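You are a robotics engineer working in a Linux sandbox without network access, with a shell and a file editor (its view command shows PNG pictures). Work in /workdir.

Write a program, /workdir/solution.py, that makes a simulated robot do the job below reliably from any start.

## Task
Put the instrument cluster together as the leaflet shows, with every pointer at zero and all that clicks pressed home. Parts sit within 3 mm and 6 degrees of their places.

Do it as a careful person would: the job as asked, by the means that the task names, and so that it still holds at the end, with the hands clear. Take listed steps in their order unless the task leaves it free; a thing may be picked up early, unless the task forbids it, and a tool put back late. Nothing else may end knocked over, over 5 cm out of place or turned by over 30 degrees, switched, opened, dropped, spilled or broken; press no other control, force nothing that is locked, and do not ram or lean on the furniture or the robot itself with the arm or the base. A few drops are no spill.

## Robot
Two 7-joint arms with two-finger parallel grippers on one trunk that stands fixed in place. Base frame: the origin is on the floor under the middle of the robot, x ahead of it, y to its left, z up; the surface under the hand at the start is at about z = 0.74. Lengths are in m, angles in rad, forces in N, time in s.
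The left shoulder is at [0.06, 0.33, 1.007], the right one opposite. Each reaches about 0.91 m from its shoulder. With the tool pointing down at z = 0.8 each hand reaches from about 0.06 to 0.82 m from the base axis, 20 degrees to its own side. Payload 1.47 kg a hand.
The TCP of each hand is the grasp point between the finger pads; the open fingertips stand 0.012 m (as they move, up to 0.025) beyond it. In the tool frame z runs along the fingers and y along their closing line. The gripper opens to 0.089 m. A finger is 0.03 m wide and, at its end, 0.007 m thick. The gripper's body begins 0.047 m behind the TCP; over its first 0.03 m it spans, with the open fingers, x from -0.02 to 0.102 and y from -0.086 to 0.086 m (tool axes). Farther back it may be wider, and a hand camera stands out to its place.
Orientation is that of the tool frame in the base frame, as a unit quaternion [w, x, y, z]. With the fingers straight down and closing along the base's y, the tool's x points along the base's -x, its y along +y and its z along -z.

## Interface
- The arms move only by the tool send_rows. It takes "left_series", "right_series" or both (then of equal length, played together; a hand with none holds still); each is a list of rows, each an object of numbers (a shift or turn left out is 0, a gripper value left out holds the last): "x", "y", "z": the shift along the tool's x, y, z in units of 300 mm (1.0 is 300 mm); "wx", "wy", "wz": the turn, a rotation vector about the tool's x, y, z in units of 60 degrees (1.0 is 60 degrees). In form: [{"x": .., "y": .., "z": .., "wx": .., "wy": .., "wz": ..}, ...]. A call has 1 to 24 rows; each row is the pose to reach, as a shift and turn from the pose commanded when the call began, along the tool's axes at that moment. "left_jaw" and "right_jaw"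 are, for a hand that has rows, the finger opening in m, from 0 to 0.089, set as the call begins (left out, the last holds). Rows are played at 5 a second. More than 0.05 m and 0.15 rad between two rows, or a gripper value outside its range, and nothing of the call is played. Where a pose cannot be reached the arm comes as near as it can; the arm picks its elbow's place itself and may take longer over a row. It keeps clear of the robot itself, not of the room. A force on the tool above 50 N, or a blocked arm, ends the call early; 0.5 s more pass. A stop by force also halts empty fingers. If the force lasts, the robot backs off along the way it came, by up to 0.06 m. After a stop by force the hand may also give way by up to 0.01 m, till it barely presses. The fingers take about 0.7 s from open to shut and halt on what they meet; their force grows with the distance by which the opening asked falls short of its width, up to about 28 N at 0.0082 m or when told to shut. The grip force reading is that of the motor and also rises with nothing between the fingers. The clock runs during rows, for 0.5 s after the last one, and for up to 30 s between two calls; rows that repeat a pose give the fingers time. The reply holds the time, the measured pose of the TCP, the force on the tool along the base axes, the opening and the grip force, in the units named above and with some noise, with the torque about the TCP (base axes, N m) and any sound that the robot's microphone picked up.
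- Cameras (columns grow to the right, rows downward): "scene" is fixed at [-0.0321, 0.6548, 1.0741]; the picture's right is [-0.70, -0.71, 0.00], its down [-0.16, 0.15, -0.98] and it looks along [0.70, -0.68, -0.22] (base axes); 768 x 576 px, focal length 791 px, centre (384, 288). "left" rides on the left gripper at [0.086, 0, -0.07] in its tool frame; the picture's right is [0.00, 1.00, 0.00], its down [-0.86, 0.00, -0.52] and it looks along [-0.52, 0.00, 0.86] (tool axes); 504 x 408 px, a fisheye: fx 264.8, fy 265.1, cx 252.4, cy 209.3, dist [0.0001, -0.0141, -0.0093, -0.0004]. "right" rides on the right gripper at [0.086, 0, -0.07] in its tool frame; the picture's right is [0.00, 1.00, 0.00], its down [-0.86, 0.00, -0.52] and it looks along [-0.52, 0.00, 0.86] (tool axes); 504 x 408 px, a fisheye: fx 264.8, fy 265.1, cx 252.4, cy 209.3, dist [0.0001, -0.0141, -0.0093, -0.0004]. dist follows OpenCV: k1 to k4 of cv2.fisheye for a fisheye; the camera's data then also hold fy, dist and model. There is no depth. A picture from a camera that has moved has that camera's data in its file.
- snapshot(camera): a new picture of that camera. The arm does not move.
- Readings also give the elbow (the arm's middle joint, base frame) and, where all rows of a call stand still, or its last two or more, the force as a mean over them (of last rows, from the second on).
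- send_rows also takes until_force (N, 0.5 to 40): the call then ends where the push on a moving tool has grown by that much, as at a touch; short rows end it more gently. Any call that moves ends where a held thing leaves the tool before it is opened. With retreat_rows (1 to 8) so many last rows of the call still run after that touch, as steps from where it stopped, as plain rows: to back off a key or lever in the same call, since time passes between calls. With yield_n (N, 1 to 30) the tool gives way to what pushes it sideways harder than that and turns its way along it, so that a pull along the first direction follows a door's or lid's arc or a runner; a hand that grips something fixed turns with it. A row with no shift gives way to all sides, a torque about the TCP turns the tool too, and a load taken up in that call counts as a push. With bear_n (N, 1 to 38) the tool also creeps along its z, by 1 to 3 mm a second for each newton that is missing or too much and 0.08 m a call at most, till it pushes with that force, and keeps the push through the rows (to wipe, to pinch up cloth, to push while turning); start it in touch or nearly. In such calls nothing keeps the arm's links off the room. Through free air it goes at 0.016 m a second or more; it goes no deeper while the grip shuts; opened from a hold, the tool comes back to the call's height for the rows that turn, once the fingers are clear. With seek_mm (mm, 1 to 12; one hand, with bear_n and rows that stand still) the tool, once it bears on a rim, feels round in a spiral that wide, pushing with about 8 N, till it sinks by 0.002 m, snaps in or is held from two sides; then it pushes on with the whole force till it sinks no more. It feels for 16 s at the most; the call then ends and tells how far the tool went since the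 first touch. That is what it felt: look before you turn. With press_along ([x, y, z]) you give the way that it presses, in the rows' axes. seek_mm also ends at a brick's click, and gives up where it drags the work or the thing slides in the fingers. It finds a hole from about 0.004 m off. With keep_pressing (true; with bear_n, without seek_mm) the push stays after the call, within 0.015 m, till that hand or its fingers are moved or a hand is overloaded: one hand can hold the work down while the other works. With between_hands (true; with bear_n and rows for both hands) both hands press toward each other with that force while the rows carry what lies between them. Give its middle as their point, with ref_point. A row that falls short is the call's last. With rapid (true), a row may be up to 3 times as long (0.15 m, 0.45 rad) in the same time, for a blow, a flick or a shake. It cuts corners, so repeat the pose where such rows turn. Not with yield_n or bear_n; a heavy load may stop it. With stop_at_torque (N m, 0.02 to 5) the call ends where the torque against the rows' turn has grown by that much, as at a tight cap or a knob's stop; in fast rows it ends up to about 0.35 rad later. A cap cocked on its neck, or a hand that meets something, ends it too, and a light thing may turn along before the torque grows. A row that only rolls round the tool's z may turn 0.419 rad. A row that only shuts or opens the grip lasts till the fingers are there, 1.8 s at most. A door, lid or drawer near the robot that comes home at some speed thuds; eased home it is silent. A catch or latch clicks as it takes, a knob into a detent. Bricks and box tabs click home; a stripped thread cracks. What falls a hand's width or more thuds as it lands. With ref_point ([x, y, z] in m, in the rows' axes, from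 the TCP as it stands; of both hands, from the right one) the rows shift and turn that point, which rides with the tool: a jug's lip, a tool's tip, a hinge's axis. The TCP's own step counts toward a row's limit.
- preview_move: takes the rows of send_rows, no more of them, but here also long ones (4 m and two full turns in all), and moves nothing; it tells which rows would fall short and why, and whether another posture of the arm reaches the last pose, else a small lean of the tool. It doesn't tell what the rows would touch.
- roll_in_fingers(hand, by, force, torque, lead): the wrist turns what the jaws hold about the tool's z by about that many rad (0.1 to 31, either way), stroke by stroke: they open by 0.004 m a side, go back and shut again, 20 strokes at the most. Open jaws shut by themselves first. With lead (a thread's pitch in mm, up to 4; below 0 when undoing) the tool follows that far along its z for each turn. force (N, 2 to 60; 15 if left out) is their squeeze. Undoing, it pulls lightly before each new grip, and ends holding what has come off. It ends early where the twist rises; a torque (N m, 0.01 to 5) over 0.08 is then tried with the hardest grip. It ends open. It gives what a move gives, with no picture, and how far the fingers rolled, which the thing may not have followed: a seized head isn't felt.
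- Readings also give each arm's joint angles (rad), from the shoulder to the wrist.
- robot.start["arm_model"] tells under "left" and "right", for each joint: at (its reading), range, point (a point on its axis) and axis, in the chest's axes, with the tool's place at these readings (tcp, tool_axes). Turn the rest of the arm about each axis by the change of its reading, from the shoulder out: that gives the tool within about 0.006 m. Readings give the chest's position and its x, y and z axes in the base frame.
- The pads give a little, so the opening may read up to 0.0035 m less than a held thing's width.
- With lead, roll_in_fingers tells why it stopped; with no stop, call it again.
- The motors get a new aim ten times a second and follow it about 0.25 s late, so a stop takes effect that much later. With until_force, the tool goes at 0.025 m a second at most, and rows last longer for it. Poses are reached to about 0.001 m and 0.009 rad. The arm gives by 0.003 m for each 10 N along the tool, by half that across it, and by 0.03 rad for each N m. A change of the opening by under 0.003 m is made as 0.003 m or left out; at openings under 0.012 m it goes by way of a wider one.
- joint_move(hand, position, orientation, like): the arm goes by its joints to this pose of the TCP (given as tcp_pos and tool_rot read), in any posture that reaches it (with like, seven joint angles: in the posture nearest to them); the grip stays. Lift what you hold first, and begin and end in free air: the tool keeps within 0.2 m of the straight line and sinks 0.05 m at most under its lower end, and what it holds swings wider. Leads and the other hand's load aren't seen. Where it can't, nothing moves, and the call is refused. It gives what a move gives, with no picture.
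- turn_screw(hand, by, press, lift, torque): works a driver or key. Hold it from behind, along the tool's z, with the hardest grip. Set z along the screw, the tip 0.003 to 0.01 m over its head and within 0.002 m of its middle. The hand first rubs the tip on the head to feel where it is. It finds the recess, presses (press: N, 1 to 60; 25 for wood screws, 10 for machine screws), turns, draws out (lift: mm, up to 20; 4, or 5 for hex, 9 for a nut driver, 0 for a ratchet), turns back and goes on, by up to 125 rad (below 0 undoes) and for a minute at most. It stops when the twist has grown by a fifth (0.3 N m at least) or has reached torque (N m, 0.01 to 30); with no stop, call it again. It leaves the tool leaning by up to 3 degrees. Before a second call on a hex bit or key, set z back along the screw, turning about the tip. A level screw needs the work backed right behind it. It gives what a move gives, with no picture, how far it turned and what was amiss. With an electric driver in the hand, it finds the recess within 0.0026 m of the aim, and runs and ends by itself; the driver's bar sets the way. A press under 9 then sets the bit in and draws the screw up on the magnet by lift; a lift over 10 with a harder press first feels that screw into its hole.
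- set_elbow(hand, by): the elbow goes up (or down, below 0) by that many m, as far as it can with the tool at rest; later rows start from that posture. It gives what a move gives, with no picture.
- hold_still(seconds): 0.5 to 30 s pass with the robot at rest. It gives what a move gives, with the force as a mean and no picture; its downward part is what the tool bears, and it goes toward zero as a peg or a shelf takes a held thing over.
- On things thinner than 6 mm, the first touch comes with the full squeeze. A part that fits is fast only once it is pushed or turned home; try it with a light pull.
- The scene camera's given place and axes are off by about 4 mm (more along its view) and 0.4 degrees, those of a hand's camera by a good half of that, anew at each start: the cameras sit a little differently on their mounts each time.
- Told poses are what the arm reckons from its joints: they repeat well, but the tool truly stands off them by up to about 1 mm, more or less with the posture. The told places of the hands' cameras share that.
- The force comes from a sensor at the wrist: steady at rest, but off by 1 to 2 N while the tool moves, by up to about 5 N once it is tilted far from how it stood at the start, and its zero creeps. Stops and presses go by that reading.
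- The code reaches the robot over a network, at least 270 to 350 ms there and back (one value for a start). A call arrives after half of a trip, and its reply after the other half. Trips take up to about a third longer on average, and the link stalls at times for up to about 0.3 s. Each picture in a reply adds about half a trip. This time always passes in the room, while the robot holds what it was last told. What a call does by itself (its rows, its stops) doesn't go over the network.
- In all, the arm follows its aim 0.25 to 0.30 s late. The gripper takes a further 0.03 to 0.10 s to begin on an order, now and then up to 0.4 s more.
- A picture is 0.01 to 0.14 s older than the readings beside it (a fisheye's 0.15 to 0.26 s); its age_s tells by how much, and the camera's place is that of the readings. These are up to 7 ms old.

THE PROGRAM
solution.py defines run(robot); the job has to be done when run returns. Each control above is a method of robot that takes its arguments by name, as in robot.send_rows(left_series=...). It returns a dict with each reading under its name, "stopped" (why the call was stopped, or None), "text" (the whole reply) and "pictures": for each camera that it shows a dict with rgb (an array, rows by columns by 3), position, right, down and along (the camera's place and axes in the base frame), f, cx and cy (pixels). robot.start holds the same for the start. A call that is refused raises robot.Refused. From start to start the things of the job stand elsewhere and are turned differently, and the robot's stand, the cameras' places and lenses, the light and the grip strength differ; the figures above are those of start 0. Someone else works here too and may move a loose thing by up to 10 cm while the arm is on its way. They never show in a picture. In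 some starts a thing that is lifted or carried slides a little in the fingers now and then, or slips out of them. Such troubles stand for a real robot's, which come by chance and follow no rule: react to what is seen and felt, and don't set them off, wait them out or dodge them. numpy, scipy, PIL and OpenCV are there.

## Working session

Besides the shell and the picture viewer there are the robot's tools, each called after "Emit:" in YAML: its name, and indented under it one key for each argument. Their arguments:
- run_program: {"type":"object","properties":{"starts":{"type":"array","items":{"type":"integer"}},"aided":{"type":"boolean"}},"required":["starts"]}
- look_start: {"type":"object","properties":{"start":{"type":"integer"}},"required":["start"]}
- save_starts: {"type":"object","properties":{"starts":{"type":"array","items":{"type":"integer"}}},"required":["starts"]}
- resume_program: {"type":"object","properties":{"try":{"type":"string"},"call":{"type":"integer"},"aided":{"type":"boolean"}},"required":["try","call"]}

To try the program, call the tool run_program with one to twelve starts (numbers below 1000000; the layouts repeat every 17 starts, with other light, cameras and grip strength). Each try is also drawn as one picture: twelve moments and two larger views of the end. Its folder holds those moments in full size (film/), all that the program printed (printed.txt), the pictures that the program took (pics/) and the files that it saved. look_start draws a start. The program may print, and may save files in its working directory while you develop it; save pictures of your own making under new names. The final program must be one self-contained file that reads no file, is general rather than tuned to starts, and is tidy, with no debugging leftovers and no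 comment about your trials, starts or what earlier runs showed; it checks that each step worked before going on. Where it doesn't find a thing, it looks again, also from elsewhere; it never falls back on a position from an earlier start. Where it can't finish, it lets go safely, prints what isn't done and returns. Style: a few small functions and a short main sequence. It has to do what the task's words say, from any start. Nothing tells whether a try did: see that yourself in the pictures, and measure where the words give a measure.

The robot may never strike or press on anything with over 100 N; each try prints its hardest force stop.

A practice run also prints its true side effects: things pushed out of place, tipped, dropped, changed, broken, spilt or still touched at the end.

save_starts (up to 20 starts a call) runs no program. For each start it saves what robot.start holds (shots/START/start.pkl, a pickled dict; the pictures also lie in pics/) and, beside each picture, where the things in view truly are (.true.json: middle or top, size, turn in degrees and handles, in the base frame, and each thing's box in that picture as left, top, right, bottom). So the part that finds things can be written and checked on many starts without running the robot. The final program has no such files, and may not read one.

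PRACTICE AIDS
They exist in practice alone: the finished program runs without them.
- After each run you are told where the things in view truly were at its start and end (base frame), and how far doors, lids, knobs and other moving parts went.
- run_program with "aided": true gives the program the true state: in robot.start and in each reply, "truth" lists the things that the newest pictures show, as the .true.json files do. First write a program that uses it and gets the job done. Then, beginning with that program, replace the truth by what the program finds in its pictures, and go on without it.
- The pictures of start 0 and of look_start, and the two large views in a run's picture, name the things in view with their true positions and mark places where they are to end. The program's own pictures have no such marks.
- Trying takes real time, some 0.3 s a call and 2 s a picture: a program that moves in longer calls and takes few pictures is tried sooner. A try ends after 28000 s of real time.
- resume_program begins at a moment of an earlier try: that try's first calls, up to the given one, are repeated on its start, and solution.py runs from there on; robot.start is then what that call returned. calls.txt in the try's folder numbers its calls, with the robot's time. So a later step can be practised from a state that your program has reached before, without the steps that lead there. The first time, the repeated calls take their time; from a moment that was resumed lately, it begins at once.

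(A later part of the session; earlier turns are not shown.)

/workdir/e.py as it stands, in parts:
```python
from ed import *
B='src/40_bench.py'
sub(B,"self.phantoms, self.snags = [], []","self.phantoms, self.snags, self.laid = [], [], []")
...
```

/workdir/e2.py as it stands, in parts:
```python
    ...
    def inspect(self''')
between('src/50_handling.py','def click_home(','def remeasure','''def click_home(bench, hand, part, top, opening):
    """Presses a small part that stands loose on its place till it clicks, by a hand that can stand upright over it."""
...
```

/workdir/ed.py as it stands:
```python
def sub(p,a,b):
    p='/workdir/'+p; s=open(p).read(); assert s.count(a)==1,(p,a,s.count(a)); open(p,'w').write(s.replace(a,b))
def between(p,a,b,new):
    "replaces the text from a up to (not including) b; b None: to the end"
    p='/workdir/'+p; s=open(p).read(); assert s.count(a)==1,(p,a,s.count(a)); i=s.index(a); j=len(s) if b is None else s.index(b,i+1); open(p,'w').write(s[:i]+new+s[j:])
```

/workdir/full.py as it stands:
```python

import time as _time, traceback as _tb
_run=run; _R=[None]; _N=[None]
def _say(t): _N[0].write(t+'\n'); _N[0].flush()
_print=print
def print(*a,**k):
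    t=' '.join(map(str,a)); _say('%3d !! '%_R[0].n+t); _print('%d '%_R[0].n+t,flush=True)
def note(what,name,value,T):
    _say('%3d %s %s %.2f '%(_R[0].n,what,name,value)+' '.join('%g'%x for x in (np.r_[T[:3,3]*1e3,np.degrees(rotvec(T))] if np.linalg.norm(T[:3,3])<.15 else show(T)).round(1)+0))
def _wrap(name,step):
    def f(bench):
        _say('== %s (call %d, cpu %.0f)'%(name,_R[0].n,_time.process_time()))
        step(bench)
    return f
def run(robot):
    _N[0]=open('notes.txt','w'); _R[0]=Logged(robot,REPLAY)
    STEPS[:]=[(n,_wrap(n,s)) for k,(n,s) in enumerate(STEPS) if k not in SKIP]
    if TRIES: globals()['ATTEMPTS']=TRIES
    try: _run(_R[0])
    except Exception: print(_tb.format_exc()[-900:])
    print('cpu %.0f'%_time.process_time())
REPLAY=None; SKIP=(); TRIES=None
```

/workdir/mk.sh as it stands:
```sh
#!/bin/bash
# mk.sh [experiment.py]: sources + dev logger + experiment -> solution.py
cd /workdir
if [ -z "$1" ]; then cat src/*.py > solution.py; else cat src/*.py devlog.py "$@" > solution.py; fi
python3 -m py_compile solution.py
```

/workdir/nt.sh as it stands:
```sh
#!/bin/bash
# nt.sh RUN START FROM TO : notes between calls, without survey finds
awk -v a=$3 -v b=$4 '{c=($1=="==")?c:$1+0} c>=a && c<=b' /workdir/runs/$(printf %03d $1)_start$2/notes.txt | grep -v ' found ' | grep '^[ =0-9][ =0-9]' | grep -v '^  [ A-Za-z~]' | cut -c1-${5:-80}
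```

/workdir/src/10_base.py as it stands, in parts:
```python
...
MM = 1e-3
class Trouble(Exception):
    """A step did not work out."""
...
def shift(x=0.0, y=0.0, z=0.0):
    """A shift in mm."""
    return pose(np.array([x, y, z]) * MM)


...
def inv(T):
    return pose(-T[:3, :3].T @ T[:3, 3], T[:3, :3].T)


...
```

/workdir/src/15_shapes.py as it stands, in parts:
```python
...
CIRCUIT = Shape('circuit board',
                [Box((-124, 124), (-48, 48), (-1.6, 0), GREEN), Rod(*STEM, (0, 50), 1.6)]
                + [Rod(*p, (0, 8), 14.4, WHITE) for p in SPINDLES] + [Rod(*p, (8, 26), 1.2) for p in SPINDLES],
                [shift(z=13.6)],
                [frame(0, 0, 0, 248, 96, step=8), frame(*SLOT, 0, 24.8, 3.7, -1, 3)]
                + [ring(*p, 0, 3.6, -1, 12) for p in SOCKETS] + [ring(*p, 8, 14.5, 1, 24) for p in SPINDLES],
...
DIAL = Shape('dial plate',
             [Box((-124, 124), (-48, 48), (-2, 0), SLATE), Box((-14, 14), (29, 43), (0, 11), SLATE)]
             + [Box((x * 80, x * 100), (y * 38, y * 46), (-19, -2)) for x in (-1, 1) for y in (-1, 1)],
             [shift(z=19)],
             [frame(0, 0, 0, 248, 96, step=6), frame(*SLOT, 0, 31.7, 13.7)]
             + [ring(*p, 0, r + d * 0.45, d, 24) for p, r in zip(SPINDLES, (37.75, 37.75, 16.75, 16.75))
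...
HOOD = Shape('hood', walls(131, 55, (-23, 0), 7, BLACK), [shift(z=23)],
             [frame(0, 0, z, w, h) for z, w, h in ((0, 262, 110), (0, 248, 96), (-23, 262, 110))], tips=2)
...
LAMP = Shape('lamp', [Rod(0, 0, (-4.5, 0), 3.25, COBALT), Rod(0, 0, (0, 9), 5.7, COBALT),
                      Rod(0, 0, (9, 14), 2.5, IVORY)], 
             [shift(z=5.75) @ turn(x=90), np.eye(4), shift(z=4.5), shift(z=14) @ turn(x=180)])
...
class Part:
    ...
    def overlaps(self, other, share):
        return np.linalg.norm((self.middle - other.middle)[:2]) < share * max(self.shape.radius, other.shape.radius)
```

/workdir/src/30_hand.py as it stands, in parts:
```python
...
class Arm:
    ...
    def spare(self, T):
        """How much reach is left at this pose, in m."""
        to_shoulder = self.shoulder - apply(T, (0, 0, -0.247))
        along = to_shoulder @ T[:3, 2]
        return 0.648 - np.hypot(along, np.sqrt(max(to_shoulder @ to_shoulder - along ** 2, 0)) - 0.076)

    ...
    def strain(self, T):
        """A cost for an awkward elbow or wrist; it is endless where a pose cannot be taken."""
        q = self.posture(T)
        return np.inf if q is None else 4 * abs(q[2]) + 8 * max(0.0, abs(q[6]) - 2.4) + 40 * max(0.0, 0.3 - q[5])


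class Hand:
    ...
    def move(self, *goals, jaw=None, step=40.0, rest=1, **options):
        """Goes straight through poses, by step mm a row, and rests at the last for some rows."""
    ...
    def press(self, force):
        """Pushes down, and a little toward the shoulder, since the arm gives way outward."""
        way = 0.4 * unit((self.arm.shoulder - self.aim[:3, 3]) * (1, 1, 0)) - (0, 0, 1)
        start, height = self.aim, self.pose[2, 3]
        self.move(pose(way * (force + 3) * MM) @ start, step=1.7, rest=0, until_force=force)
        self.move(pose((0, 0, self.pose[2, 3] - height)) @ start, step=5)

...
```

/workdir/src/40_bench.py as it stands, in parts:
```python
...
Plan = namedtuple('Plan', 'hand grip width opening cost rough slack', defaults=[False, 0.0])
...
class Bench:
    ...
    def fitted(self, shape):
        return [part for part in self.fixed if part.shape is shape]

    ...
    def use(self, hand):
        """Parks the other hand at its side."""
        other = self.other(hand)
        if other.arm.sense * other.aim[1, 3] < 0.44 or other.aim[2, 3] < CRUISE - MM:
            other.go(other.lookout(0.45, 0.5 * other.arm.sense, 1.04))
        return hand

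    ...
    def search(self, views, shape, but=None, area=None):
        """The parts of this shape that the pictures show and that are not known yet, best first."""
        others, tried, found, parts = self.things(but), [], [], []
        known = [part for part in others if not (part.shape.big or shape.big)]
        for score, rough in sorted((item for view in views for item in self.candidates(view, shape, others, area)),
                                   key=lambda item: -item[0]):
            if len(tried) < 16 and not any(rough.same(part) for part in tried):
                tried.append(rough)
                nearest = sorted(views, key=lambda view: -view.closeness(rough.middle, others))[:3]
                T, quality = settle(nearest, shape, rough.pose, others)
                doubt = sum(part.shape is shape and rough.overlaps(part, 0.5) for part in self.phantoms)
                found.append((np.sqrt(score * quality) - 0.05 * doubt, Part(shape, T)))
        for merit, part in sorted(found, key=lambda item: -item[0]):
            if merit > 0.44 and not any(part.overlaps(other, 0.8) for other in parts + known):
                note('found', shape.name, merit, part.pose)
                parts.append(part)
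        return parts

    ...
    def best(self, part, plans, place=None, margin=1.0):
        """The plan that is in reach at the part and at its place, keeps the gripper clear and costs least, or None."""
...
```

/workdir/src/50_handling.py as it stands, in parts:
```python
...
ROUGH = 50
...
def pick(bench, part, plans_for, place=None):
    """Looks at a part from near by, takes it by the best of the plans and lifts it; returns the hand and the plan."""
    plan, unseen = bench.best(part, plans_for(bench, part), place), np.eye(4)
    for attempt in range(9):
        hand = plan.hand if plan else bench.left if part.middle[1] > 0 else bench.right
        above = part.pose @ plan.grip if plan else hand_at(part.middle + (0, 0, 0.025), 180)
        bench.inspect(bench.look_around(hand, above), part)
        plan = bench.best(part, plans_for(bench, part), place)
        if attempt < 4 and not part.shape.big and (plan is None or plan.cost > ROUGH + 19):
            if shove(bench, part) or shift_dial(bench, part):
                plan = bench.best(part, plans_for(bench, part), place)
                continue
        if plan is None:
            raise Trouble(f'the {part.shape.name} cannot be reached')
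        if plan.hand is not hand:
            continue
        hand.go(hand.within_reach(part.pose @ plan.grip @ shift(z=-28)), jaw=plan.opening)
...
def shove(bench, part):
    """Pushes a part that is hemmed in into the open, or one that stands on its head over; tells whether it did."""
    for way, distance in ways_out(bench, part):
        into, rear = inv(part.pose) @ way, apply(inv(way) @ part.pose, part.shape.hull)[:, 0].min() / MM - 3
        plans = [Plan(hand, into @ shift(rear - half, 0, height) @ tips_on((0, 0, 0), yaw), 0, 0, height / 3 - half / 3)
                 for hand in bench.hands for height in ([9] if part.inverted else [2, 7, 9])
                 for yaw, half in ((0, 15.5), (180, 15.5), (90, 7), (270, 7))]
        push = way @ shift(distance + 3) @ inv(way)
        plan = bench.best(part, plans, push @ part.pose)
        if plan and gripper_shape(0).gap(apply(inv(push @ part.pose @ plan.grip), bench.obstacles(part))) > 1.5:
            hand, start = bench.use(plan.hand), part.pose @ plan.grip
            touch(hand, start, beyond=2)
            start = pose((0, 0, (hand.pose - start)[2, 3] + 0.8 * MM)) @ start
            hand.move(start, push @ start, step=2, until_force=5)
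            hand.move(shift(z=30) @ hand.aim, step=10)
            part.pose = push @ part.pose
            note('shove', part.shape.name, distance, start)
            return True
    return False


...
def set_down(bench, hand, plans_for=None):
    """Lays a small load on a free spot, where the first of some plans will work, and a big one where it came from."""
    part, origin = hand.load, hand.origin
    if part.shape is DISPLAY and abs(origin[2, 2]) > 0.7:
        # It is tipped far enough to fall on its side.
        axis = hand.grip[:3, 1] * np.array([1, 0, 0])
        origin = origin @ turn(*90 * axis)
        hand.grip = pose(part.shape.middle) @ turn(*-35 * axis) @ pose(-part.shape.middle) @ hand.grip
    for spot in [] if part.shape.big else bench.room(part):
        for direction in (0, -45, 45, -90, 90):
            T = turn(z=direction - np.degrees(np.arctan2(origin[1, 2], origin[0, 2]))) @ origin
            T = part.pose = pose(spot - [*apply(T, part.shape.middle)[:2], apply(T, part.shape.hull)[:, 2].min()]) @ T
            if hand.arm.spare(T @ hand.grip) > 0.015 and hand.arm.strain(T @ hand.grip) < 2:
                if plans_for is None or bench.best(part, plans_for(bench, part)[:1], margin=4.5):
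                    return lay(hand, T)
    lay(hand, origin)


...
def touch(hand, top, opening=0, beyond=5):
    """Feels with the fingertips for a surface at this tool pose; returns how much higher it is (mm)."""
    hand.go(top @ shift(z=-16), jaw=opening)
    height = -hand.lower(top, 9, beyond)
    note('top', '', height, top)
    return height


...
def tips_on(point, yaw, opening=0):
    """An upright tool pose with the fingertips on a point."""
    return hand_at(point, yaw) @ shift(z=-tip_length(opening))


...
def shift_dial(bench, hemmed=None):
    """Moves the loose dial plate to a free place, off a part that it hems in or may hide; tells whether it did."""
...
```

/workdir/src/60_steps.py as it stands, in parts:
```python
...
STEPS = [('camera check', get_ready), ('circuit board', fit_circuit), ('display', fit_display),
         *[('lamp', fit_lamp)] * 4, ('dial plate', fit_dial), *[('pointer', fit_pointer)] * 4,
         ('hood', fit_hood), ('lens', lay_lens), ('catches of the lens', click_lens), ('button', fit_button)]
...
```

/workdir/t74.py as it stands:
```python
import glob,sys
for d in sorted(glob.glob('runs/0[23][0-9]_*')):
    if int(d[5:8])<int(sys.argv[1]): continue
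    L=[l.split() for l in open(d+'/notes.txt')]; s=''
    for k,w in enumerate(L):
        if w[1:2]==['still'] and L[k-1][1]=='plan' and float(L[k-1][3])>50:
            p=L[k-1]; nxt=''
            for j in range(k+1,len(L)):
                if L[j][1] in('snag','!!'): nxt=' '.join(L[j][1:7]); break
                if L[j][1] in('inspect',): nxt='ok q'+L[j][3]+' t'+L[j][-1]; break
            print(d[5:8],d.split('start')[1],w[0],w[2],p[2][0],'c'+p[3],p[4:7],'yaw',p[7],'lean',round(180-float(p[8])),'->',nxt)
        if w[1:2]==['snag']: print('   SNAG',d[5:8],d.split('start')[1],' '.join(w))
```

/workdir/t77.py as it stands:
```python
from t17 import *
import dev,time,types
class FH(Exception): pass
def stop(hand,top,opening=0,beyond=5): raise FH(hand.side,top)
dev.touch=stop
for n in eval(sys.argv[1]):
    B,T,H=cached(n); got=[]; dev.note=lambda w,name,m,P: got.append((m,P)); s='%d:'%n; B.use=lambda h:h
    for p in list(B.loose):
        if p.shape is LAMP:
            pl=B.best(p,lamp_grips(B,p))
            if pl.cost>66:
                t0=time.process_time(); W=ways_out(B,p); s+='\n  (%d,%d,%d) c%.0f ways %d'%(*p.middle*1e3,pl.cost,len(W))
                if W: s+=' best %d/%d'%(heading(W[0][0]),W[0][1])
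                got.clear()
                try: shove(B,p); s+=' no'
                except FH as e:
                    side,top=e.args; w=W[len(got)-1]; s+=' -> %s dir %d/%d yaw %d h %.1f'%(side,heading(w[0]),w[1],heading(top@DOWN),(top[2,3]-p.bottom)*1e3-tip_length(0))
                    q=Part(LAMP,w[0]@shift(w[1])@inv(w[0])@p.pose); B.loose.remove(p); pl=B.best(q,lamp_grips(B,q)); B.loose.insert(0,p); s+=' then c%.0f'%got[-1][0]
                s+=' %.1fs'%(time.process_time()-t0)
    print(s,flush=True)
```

```bash
cd /workdir && cat > e_.py <<'E'
from ed import *
sub('src/40_bench.py',"""                doubt = sum(part.shape is shape and rough.overlaps(part, 0.5) for part in self.phantoms)
""","""                doubt = sum(part.shape is shape and rough.overlaps(part, 0.5) for part in self.phantoms)
                doubt += 2 * (shape is LAMP and rough.inverted)
""")
sub('src/50_handling.py',"""            if hand.arm.spare(T @ hand.grip) > 0.015 and hand.arm.strain(T @ hand.grip) < 2:
                if plans_for is None""","""            laying = bench.best(part, [Plan(hand, hand.grip, 0, hand.width + 8, 0)], margin=3)
            if laying and laying.cost < 5:
                if plans_for is None""")
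sub('src/50_handling.py',"plan.cost > ROUGH + 19","plan.cost > ROUGH + 28")
sub('src/50_handling.py',"""        push = way @ shift(distance + 3) @ inv(way)
""","""        push = way @ shift(distance + 5) @ inv(way)
""")
sub('src/50_handling.py',"""            part.pose = push @ part.pose
""","""            part.pose = way @ shift(distance) @ inv(way) @ part.pose
""")
E
python3 e_.py && ./nt.sh 32 8 40 200 | head -70; python3 t77.py "range(17)"
```

```text
== exp (call 48, cpu 120)
 48 plan left 2.98 392.3 240.6 775.1 -90.4 180
 48 plan left 64.27 366.6 86.4 775.3 -9.9 180
 48 plan left 57.95 570.4 125 775 -108.6 180
 48 plan right 83.20 478.7 293.3 779.3 -179.9 155
 48 plan right 83.20 478.7 293.3 779.3 -179.9 155
 56 inspect lamp 0.80 477.5 296.4 752 59.2 90
 56 plan right 79.93 475.4 294.9 779.2 170.1 145
 56 plan left -1.58 505.6 279.8 780 -30 180
 64 top  -0.55 505.6 279.8 780 -30 180
 66 shove lamp 17.00 505.6 279.8 780.2 -30 180
 66 plan left 73.79 464.6 304.6 779.2 56.5 155
 72 inspect lamp 0.08 460.3 306.5 754.1 58.2 90
 72 plan left 68.05 461.1 278 776.8 -9.9 180
 76 still lamp 0.72 0.1 0 1 0 1.6 0
 81 plan left 3.16 428.1 132.8 775.1 0 180
 91 !! The cluster is put together.
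 91 !! cpu 137
0:
  (728,155,746) c72 ways 31 best 0/24 -> left dir -59/24 yaw 30 h 9.0 then c3 2.6s
  (729,202,746) c72 ways 31 best 0/24 no 3.5s
1:
  (527,296,752) c71 ways 9 best 165/10 -> left dir 165/10 yaw 165 h 7.0 then c62 0.4s
2:
  (583,305,753) c75 ways 28 best 180/17 -> left dir 180/17 yaw -90 h 7.0 then c63 0.5s
3:
  (533,293,753) c76 ways 0 no 0.1s
4:
5:
6:
7:
8:
  (481,294,753) c81 ways 23 best 150/17 -> left dir 150/17 yaw 150 h 7.0 then c70 0.6s
9:
  (733,100,745) c73 ways 24 best -14/17 -> left dir 0/10 yaw 90 h 9.0 then c66 1.0s
10:
  (794,187,745) c69 ways 0 no 0.1s
11:
12:
13:
14:
  (840,55,745) c68 ways 28 best 0/10 no 1.9s
  (868,189,745) c72 ways 0 no 0.0s
15:
16:
```

```bash
cd /workdir && grep -n "shift_dial" -B2 -A3 old/src_030/50_handling.py | head -40; grep -h "plan .* [6-9][0-9]\.[0-9][0-9] " runs/031_*/notes.txt | awk '{print int($4/5)*5}' | sort | uniq -c; python3 t74.py 31 | head -40
```

```text
23-        bench.inspect(bench.look_around(hand, above), part)
24-        plan = bench.best(part, plans_for(bench, part), place)
25:        if attempt < 2 and (plan is None or plan.cost > ROUGH + 15) and not part.shape.big and shift_dial(bench, part):
26-            continue
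27-        if plan is None:
28-            raise Trouble(f'the {part.shape.name} cannot be reached')
--
265-            return parts[0]
266-        if stage == 2:
267:            shift_dial(bench)
268-        if stage < 3:
269-            bench.survey(thorough=stage > 0)
270-    raise Trouble(f'no {shape.name} is to be seen')
--
277-
278-
279:def shift_dial(bench, hemmed=None):
280-    """Moves the loose dial plate to a free place, off a part that it hems in or may hide; tells whether it did."""
281-    for dial in [part for part in bench.loose if part.shape is DIAL]:
282-        def near(T):
     20 60
     11 65
     13 70
      5 75
      1 80
031 33 98 display l c51.36 ['480.6', '383', '779.1'] yaw -32.7 lean 0 -> ok q0.72 t90.2
   SNAG 031 33 222 snag lamp 10.00 3.4 0.3 0.3 0 0 0
031 33 267 lamp l c59.78 ['695.9', '183.1', '767.1'] yaw -139.8 lean 0 -> ok q0.08 t90
031 33 273 lamp l c56.95 ['702.6', '258.6', '766.9'] yaw -133.6 lean 0 -> ok q0.79 t90.1
031 44 118 lamp l c68.63 ['797.3', '188.1', '770.7'] yaw 4.9 lean 15 -> ok q0.80 t90
031 44 187 lamp l c65.46 ['791.4', '243.4', '771.5'] yaw -12 lean 25 -> ok q0.81 t89.8
031 44 255 lamp l c62.45 ['798.5', '327.7', '770.6'] yaw 28.9 lean 15 -> ok q0.77 t90.1
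031 44 327 lamp l c63.70 ['643.8', '279.3', '775.5'] yaw 0 lean 0 -> ok q0.80 t90
031 46 98 display l c52.79 ['586.2', '464.1', '771.5'] yaw -90.9 lean 0 -> ok q0.69 t90.1
031 47 151 lamp l c62.45 ['745.7', '24.2', '770.1'] yaw -4 lean 15 -> ok q0.76 t90
031 47 219 lamp l c57.14 ['412.4', '133.1', '774.9'] yaw 16.4 lean 0 -> ok q0.77 t89.8
031 49 149 lamp l c62.91 ['388.6', '364.6', '767.4'] yaw -0.1 lean 0 -> ok q0.74 t89.8
031 49 323 lamp l c56.95 ['550', '236', '775.6'] yaw 75.6 lean 0 -> ok q0.77 t90.2
031 51 173 lamp l c70.87 ['738.9', '201.7', '767.1'] yaw -0.3 lean 0 -> !! lamp: the lamp slipped
031 51 229 lamp l c56.95 ['464.8', '89.5', '774.9'] yaw 79.3 lean 0 -> ok q0.60 t90.1
   SNAG 031 51 255 snag lamp 8.10 0.9 0 -0.1 0 0 0
031 53 147 lamp l c56.95 ['427.6', '246.8', '766.5'] yaw -33.6 lean 0 -> ok q0.76 t90
031 53 267 lamp l c75.43 ['577.7', '305.5', '777.6'] yaw 0.1 lean 15 -> ok q0.79 t90
031 54 102 display l c52.13 ['413.6', '400.9', '778.7'] yaw 28.8 lean 0 -> ok q0.74 t90.2
031 54 168 lamp l c58.28 ['476.3', '193.4', '774.9'] yaw 17.6 lean 0 -> ok q0.75 t90.1
031 54 316 lamp l c57.95 ['536', '62.3', '774.8'] yaw 55.6 lean 0 -> ok q0.79 t90
031 54 384 lamp l c65.93 ['694.1', '234.1', '767.1'] yaw 10.2 lean 0 -> ok q0.81 t89.7
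031 57 302 lamp r c60.13 ['646.9', '-35.7', '766.8'] yaw 149.8 lean 0 -> ok q0.74 t90.1
031 59 197 lamp l c60.14 ['371.4', '74.7', '775.1'] yaw 50.1 lean 0 -> ok q0.78 t90.1
031 59 327 lamp r c80.29 ['474.1', '293.5', '779.4'] yaw -9.9 lean 35 -> !! lamp: the lamp slipped
031 59 372 lamp l c57.71 ['550', '282', '775.1'] yaw 39.5 lean 0 -> ok q0.74 t90.2
031 69 149 lamp l c56.95 ['412.2', '265.2', '775.1'] yaw 109.4 lean 0 -> ok q0.77 t89.9
031 69 217 lamp l c57.95 ['553.9', '190.6', '775.1'] yaw -88.7 lean 0 -> ok q0.79 t90.1
031 69 282 lamp r c70.78 ['522.9', '294.9', '779.1'] yaw -179.5 lean 35 -> ok q0.78 t90.1
032 0 85 lamp l c67.37 ['741', '204.3', '767.7'] yaw 9.8 lean 0 -> ok q0.81 t90
032 0 104 lamp N cinf ['730.1', '159.7', '745.9'] yaw -29.1 lean 90 -> ok q0.75 t90
032 0 123 lamp l c68.17 ['737.7', '270.1', '770.7'] yaw -9.4 lean 15 -> !! The cluster is put together.
032 1 78 lamp l c64.49 ['519', '296.9', '774.7'] yaw 2.1 lean 0 -> !! The cluster is put together.
032 2 86 lamp l c64.87 ['571', '306.9', '775.3'] yaw 79.2 lean 0 -> !! The cluster is put together.
032 33 77 display l c51.72 ['480.7', '382.9', '779'] yaw -32.6 lean 0 -> ok q0.77 t90
032 8 76 lamp l c68.05 ['461.1', '278', '776.8'] yaw -9.9 lean 0 -> !! The cluster is put together.
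032 9 74 lamp l c67.47 ['743.4', '95.4', '770.1'] yaw -31.9 lean 15 -> !! The cluster is put together.
```

```bash
cd /workdir && cat > e_.py <<'E'
from ed import *
between('src/50_handling.py',"        if attempt < 4 and not part.shape.big and (plan is None","        if plan is None:\n            raise Trouble(f'the {part.shape.name} cannot be reached')","""        awkward = 0 if part.shape.big or attempt > 3 else plan.cost - ROUGH if plan else np.inf
        if awkward > 15 and shift_dial(bench, part) or awkward > 28 and shove(bench, part):
            plan = bench.best(part, plans_for(bench, part), place)
            continue
""")
E
python3 e_.py && ./mk.sh full.py x.py && cat x.py && sed -n 14,48p src/50_handling.py; python3 -c "
for l in (0,16,8,4,7,9,11,14,10,3,1,2): print(l,[s for s in range(50,110) if s%17==l])"
```

```text
TRIES=3
            for offset in (offsets if lean == 0 else [np.sign(lean) * 10])]


def pick(bench, part, plans_for, place=None):
    """Looks at a part from near by, takes it by the best of the plans and lifts it; returns the hand and the plan."""
    plan, unseen = bench.best(part, plans_for(bench, part), place), np.eye(4)
    for attempt in range(9):
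        hand = plan.hand if plan else bench.left if part.middle[1] > 0 else bench.right
        above = part.pose @ plan.grip if plan else hand_at(part.middle + (0, 0, 0.025), 180)
        bench.inspect(bench.look_around(hand, above), part)
        plan = bench.best(part, plans_for(bench, part), place)
        awkward = 0 if part.shape.big or attempt > 3 else plan.cost - ROUGH if plan else np.inf
        if awkward > 15 and shift_dial(bench, part) or awkward > 28 and shove(bench, part):
            plan = bench.best(part, plans_for(bench, part), place)
            continue
        if plan is None:
            raise Trouble(f'the {part.shape.name} cannot be reached')
        if plan.hand is not hand:
            continue
        hand.go(hand.within_reach(part.pose @ plan.grip @ shift(z=-28)), jaw=plan.opening)
        if not still_there(bench, hand.look(), part) and apart(part.pose, unseen)[0] > 3:
            unseen = part.pose
            continue
        goal = part.pose @ plan.grip
        if hand.lower(goal, 14, force=4) > -2:
            if plan.slack:
                nestle(hand, part, plan)
            if hand.take(part, plan.grip, plan.width, 0.4 if plan.rough else 0.12):
                hand.move(hand.within_reach(shift(z=20) @ hand.aim), step=8, rest=0)
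                return hand, plan
        note('snag', part.shape.name, hand.width, inv(goal) @ hand.pose)
        bench.snags.append(goal)
        hand.move(hand.within_reach(hand.aim @ shift(z=-40)), step=15)
    raise Trouble(f'the {part.shape.name} could not be taken')

0 [51, 68, 85, 102]
16 [50, 67, 84, 101]
8 [59, 76, 93]
4 [55, 72, 89, 106]
7 [58, 75, 92, 109]
9 [60, 77, 94]
11 [62, 79, 96]
14 [65, 82, 99]
10 [61, 78, 95]
3 [54, 71, 88, 105]
1 [52, 69, 86, 103]
2 [53, 70, 87, 104]
```

```bash
cd /workdir && cat > x.py <<'E'
TRIES=3
def _press(shape, pts):
    def f(bench):
        if int(round(_R[0].start['left_tcp_pos'][0]*1e4))%3: return
        T = bench.fitted(shape)[0].pose
        for p in pts:
            h = bench.use(bench.right); s = h.snaps
            touch(h, T @ tips_on((p[0]*MM,p[1]*MM,0), 270))
            h.press(37)
            note('test', shape.name, h.snaps - s, h.pose)
            h.move(h.aim @ shift(z=-50))
    return f
STEPS.insert(13,('press hood',_press(HOOD,[(0,-51.5),(0,51.5)])))
STEPS.insert(8,('press dial',_press(DIAL,[(0,0)])))
STEPS.insert(2,('press pcb',_press(CIRCUIT,[(0,0)])))
E
./mk.sh full.py x.py; cat > t80.py <<'E'
import glob,pickle,collections,sys
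c=collections.Counter()
for d in sorted(glob.glob('/workdir/runs/03[01]_*')):
    f=open(d+'/log.pkl','rb')
    while True:
        try: i,name,kw,r=pickle.load(f)
        except EOFError: break
        if r.get('heard'): c[r['heard']]+=1
print(c)
E
python3 t80.py
```

```text
Counter({'snap': 218, 'snap, snap': 20, 'thud': 1})
```

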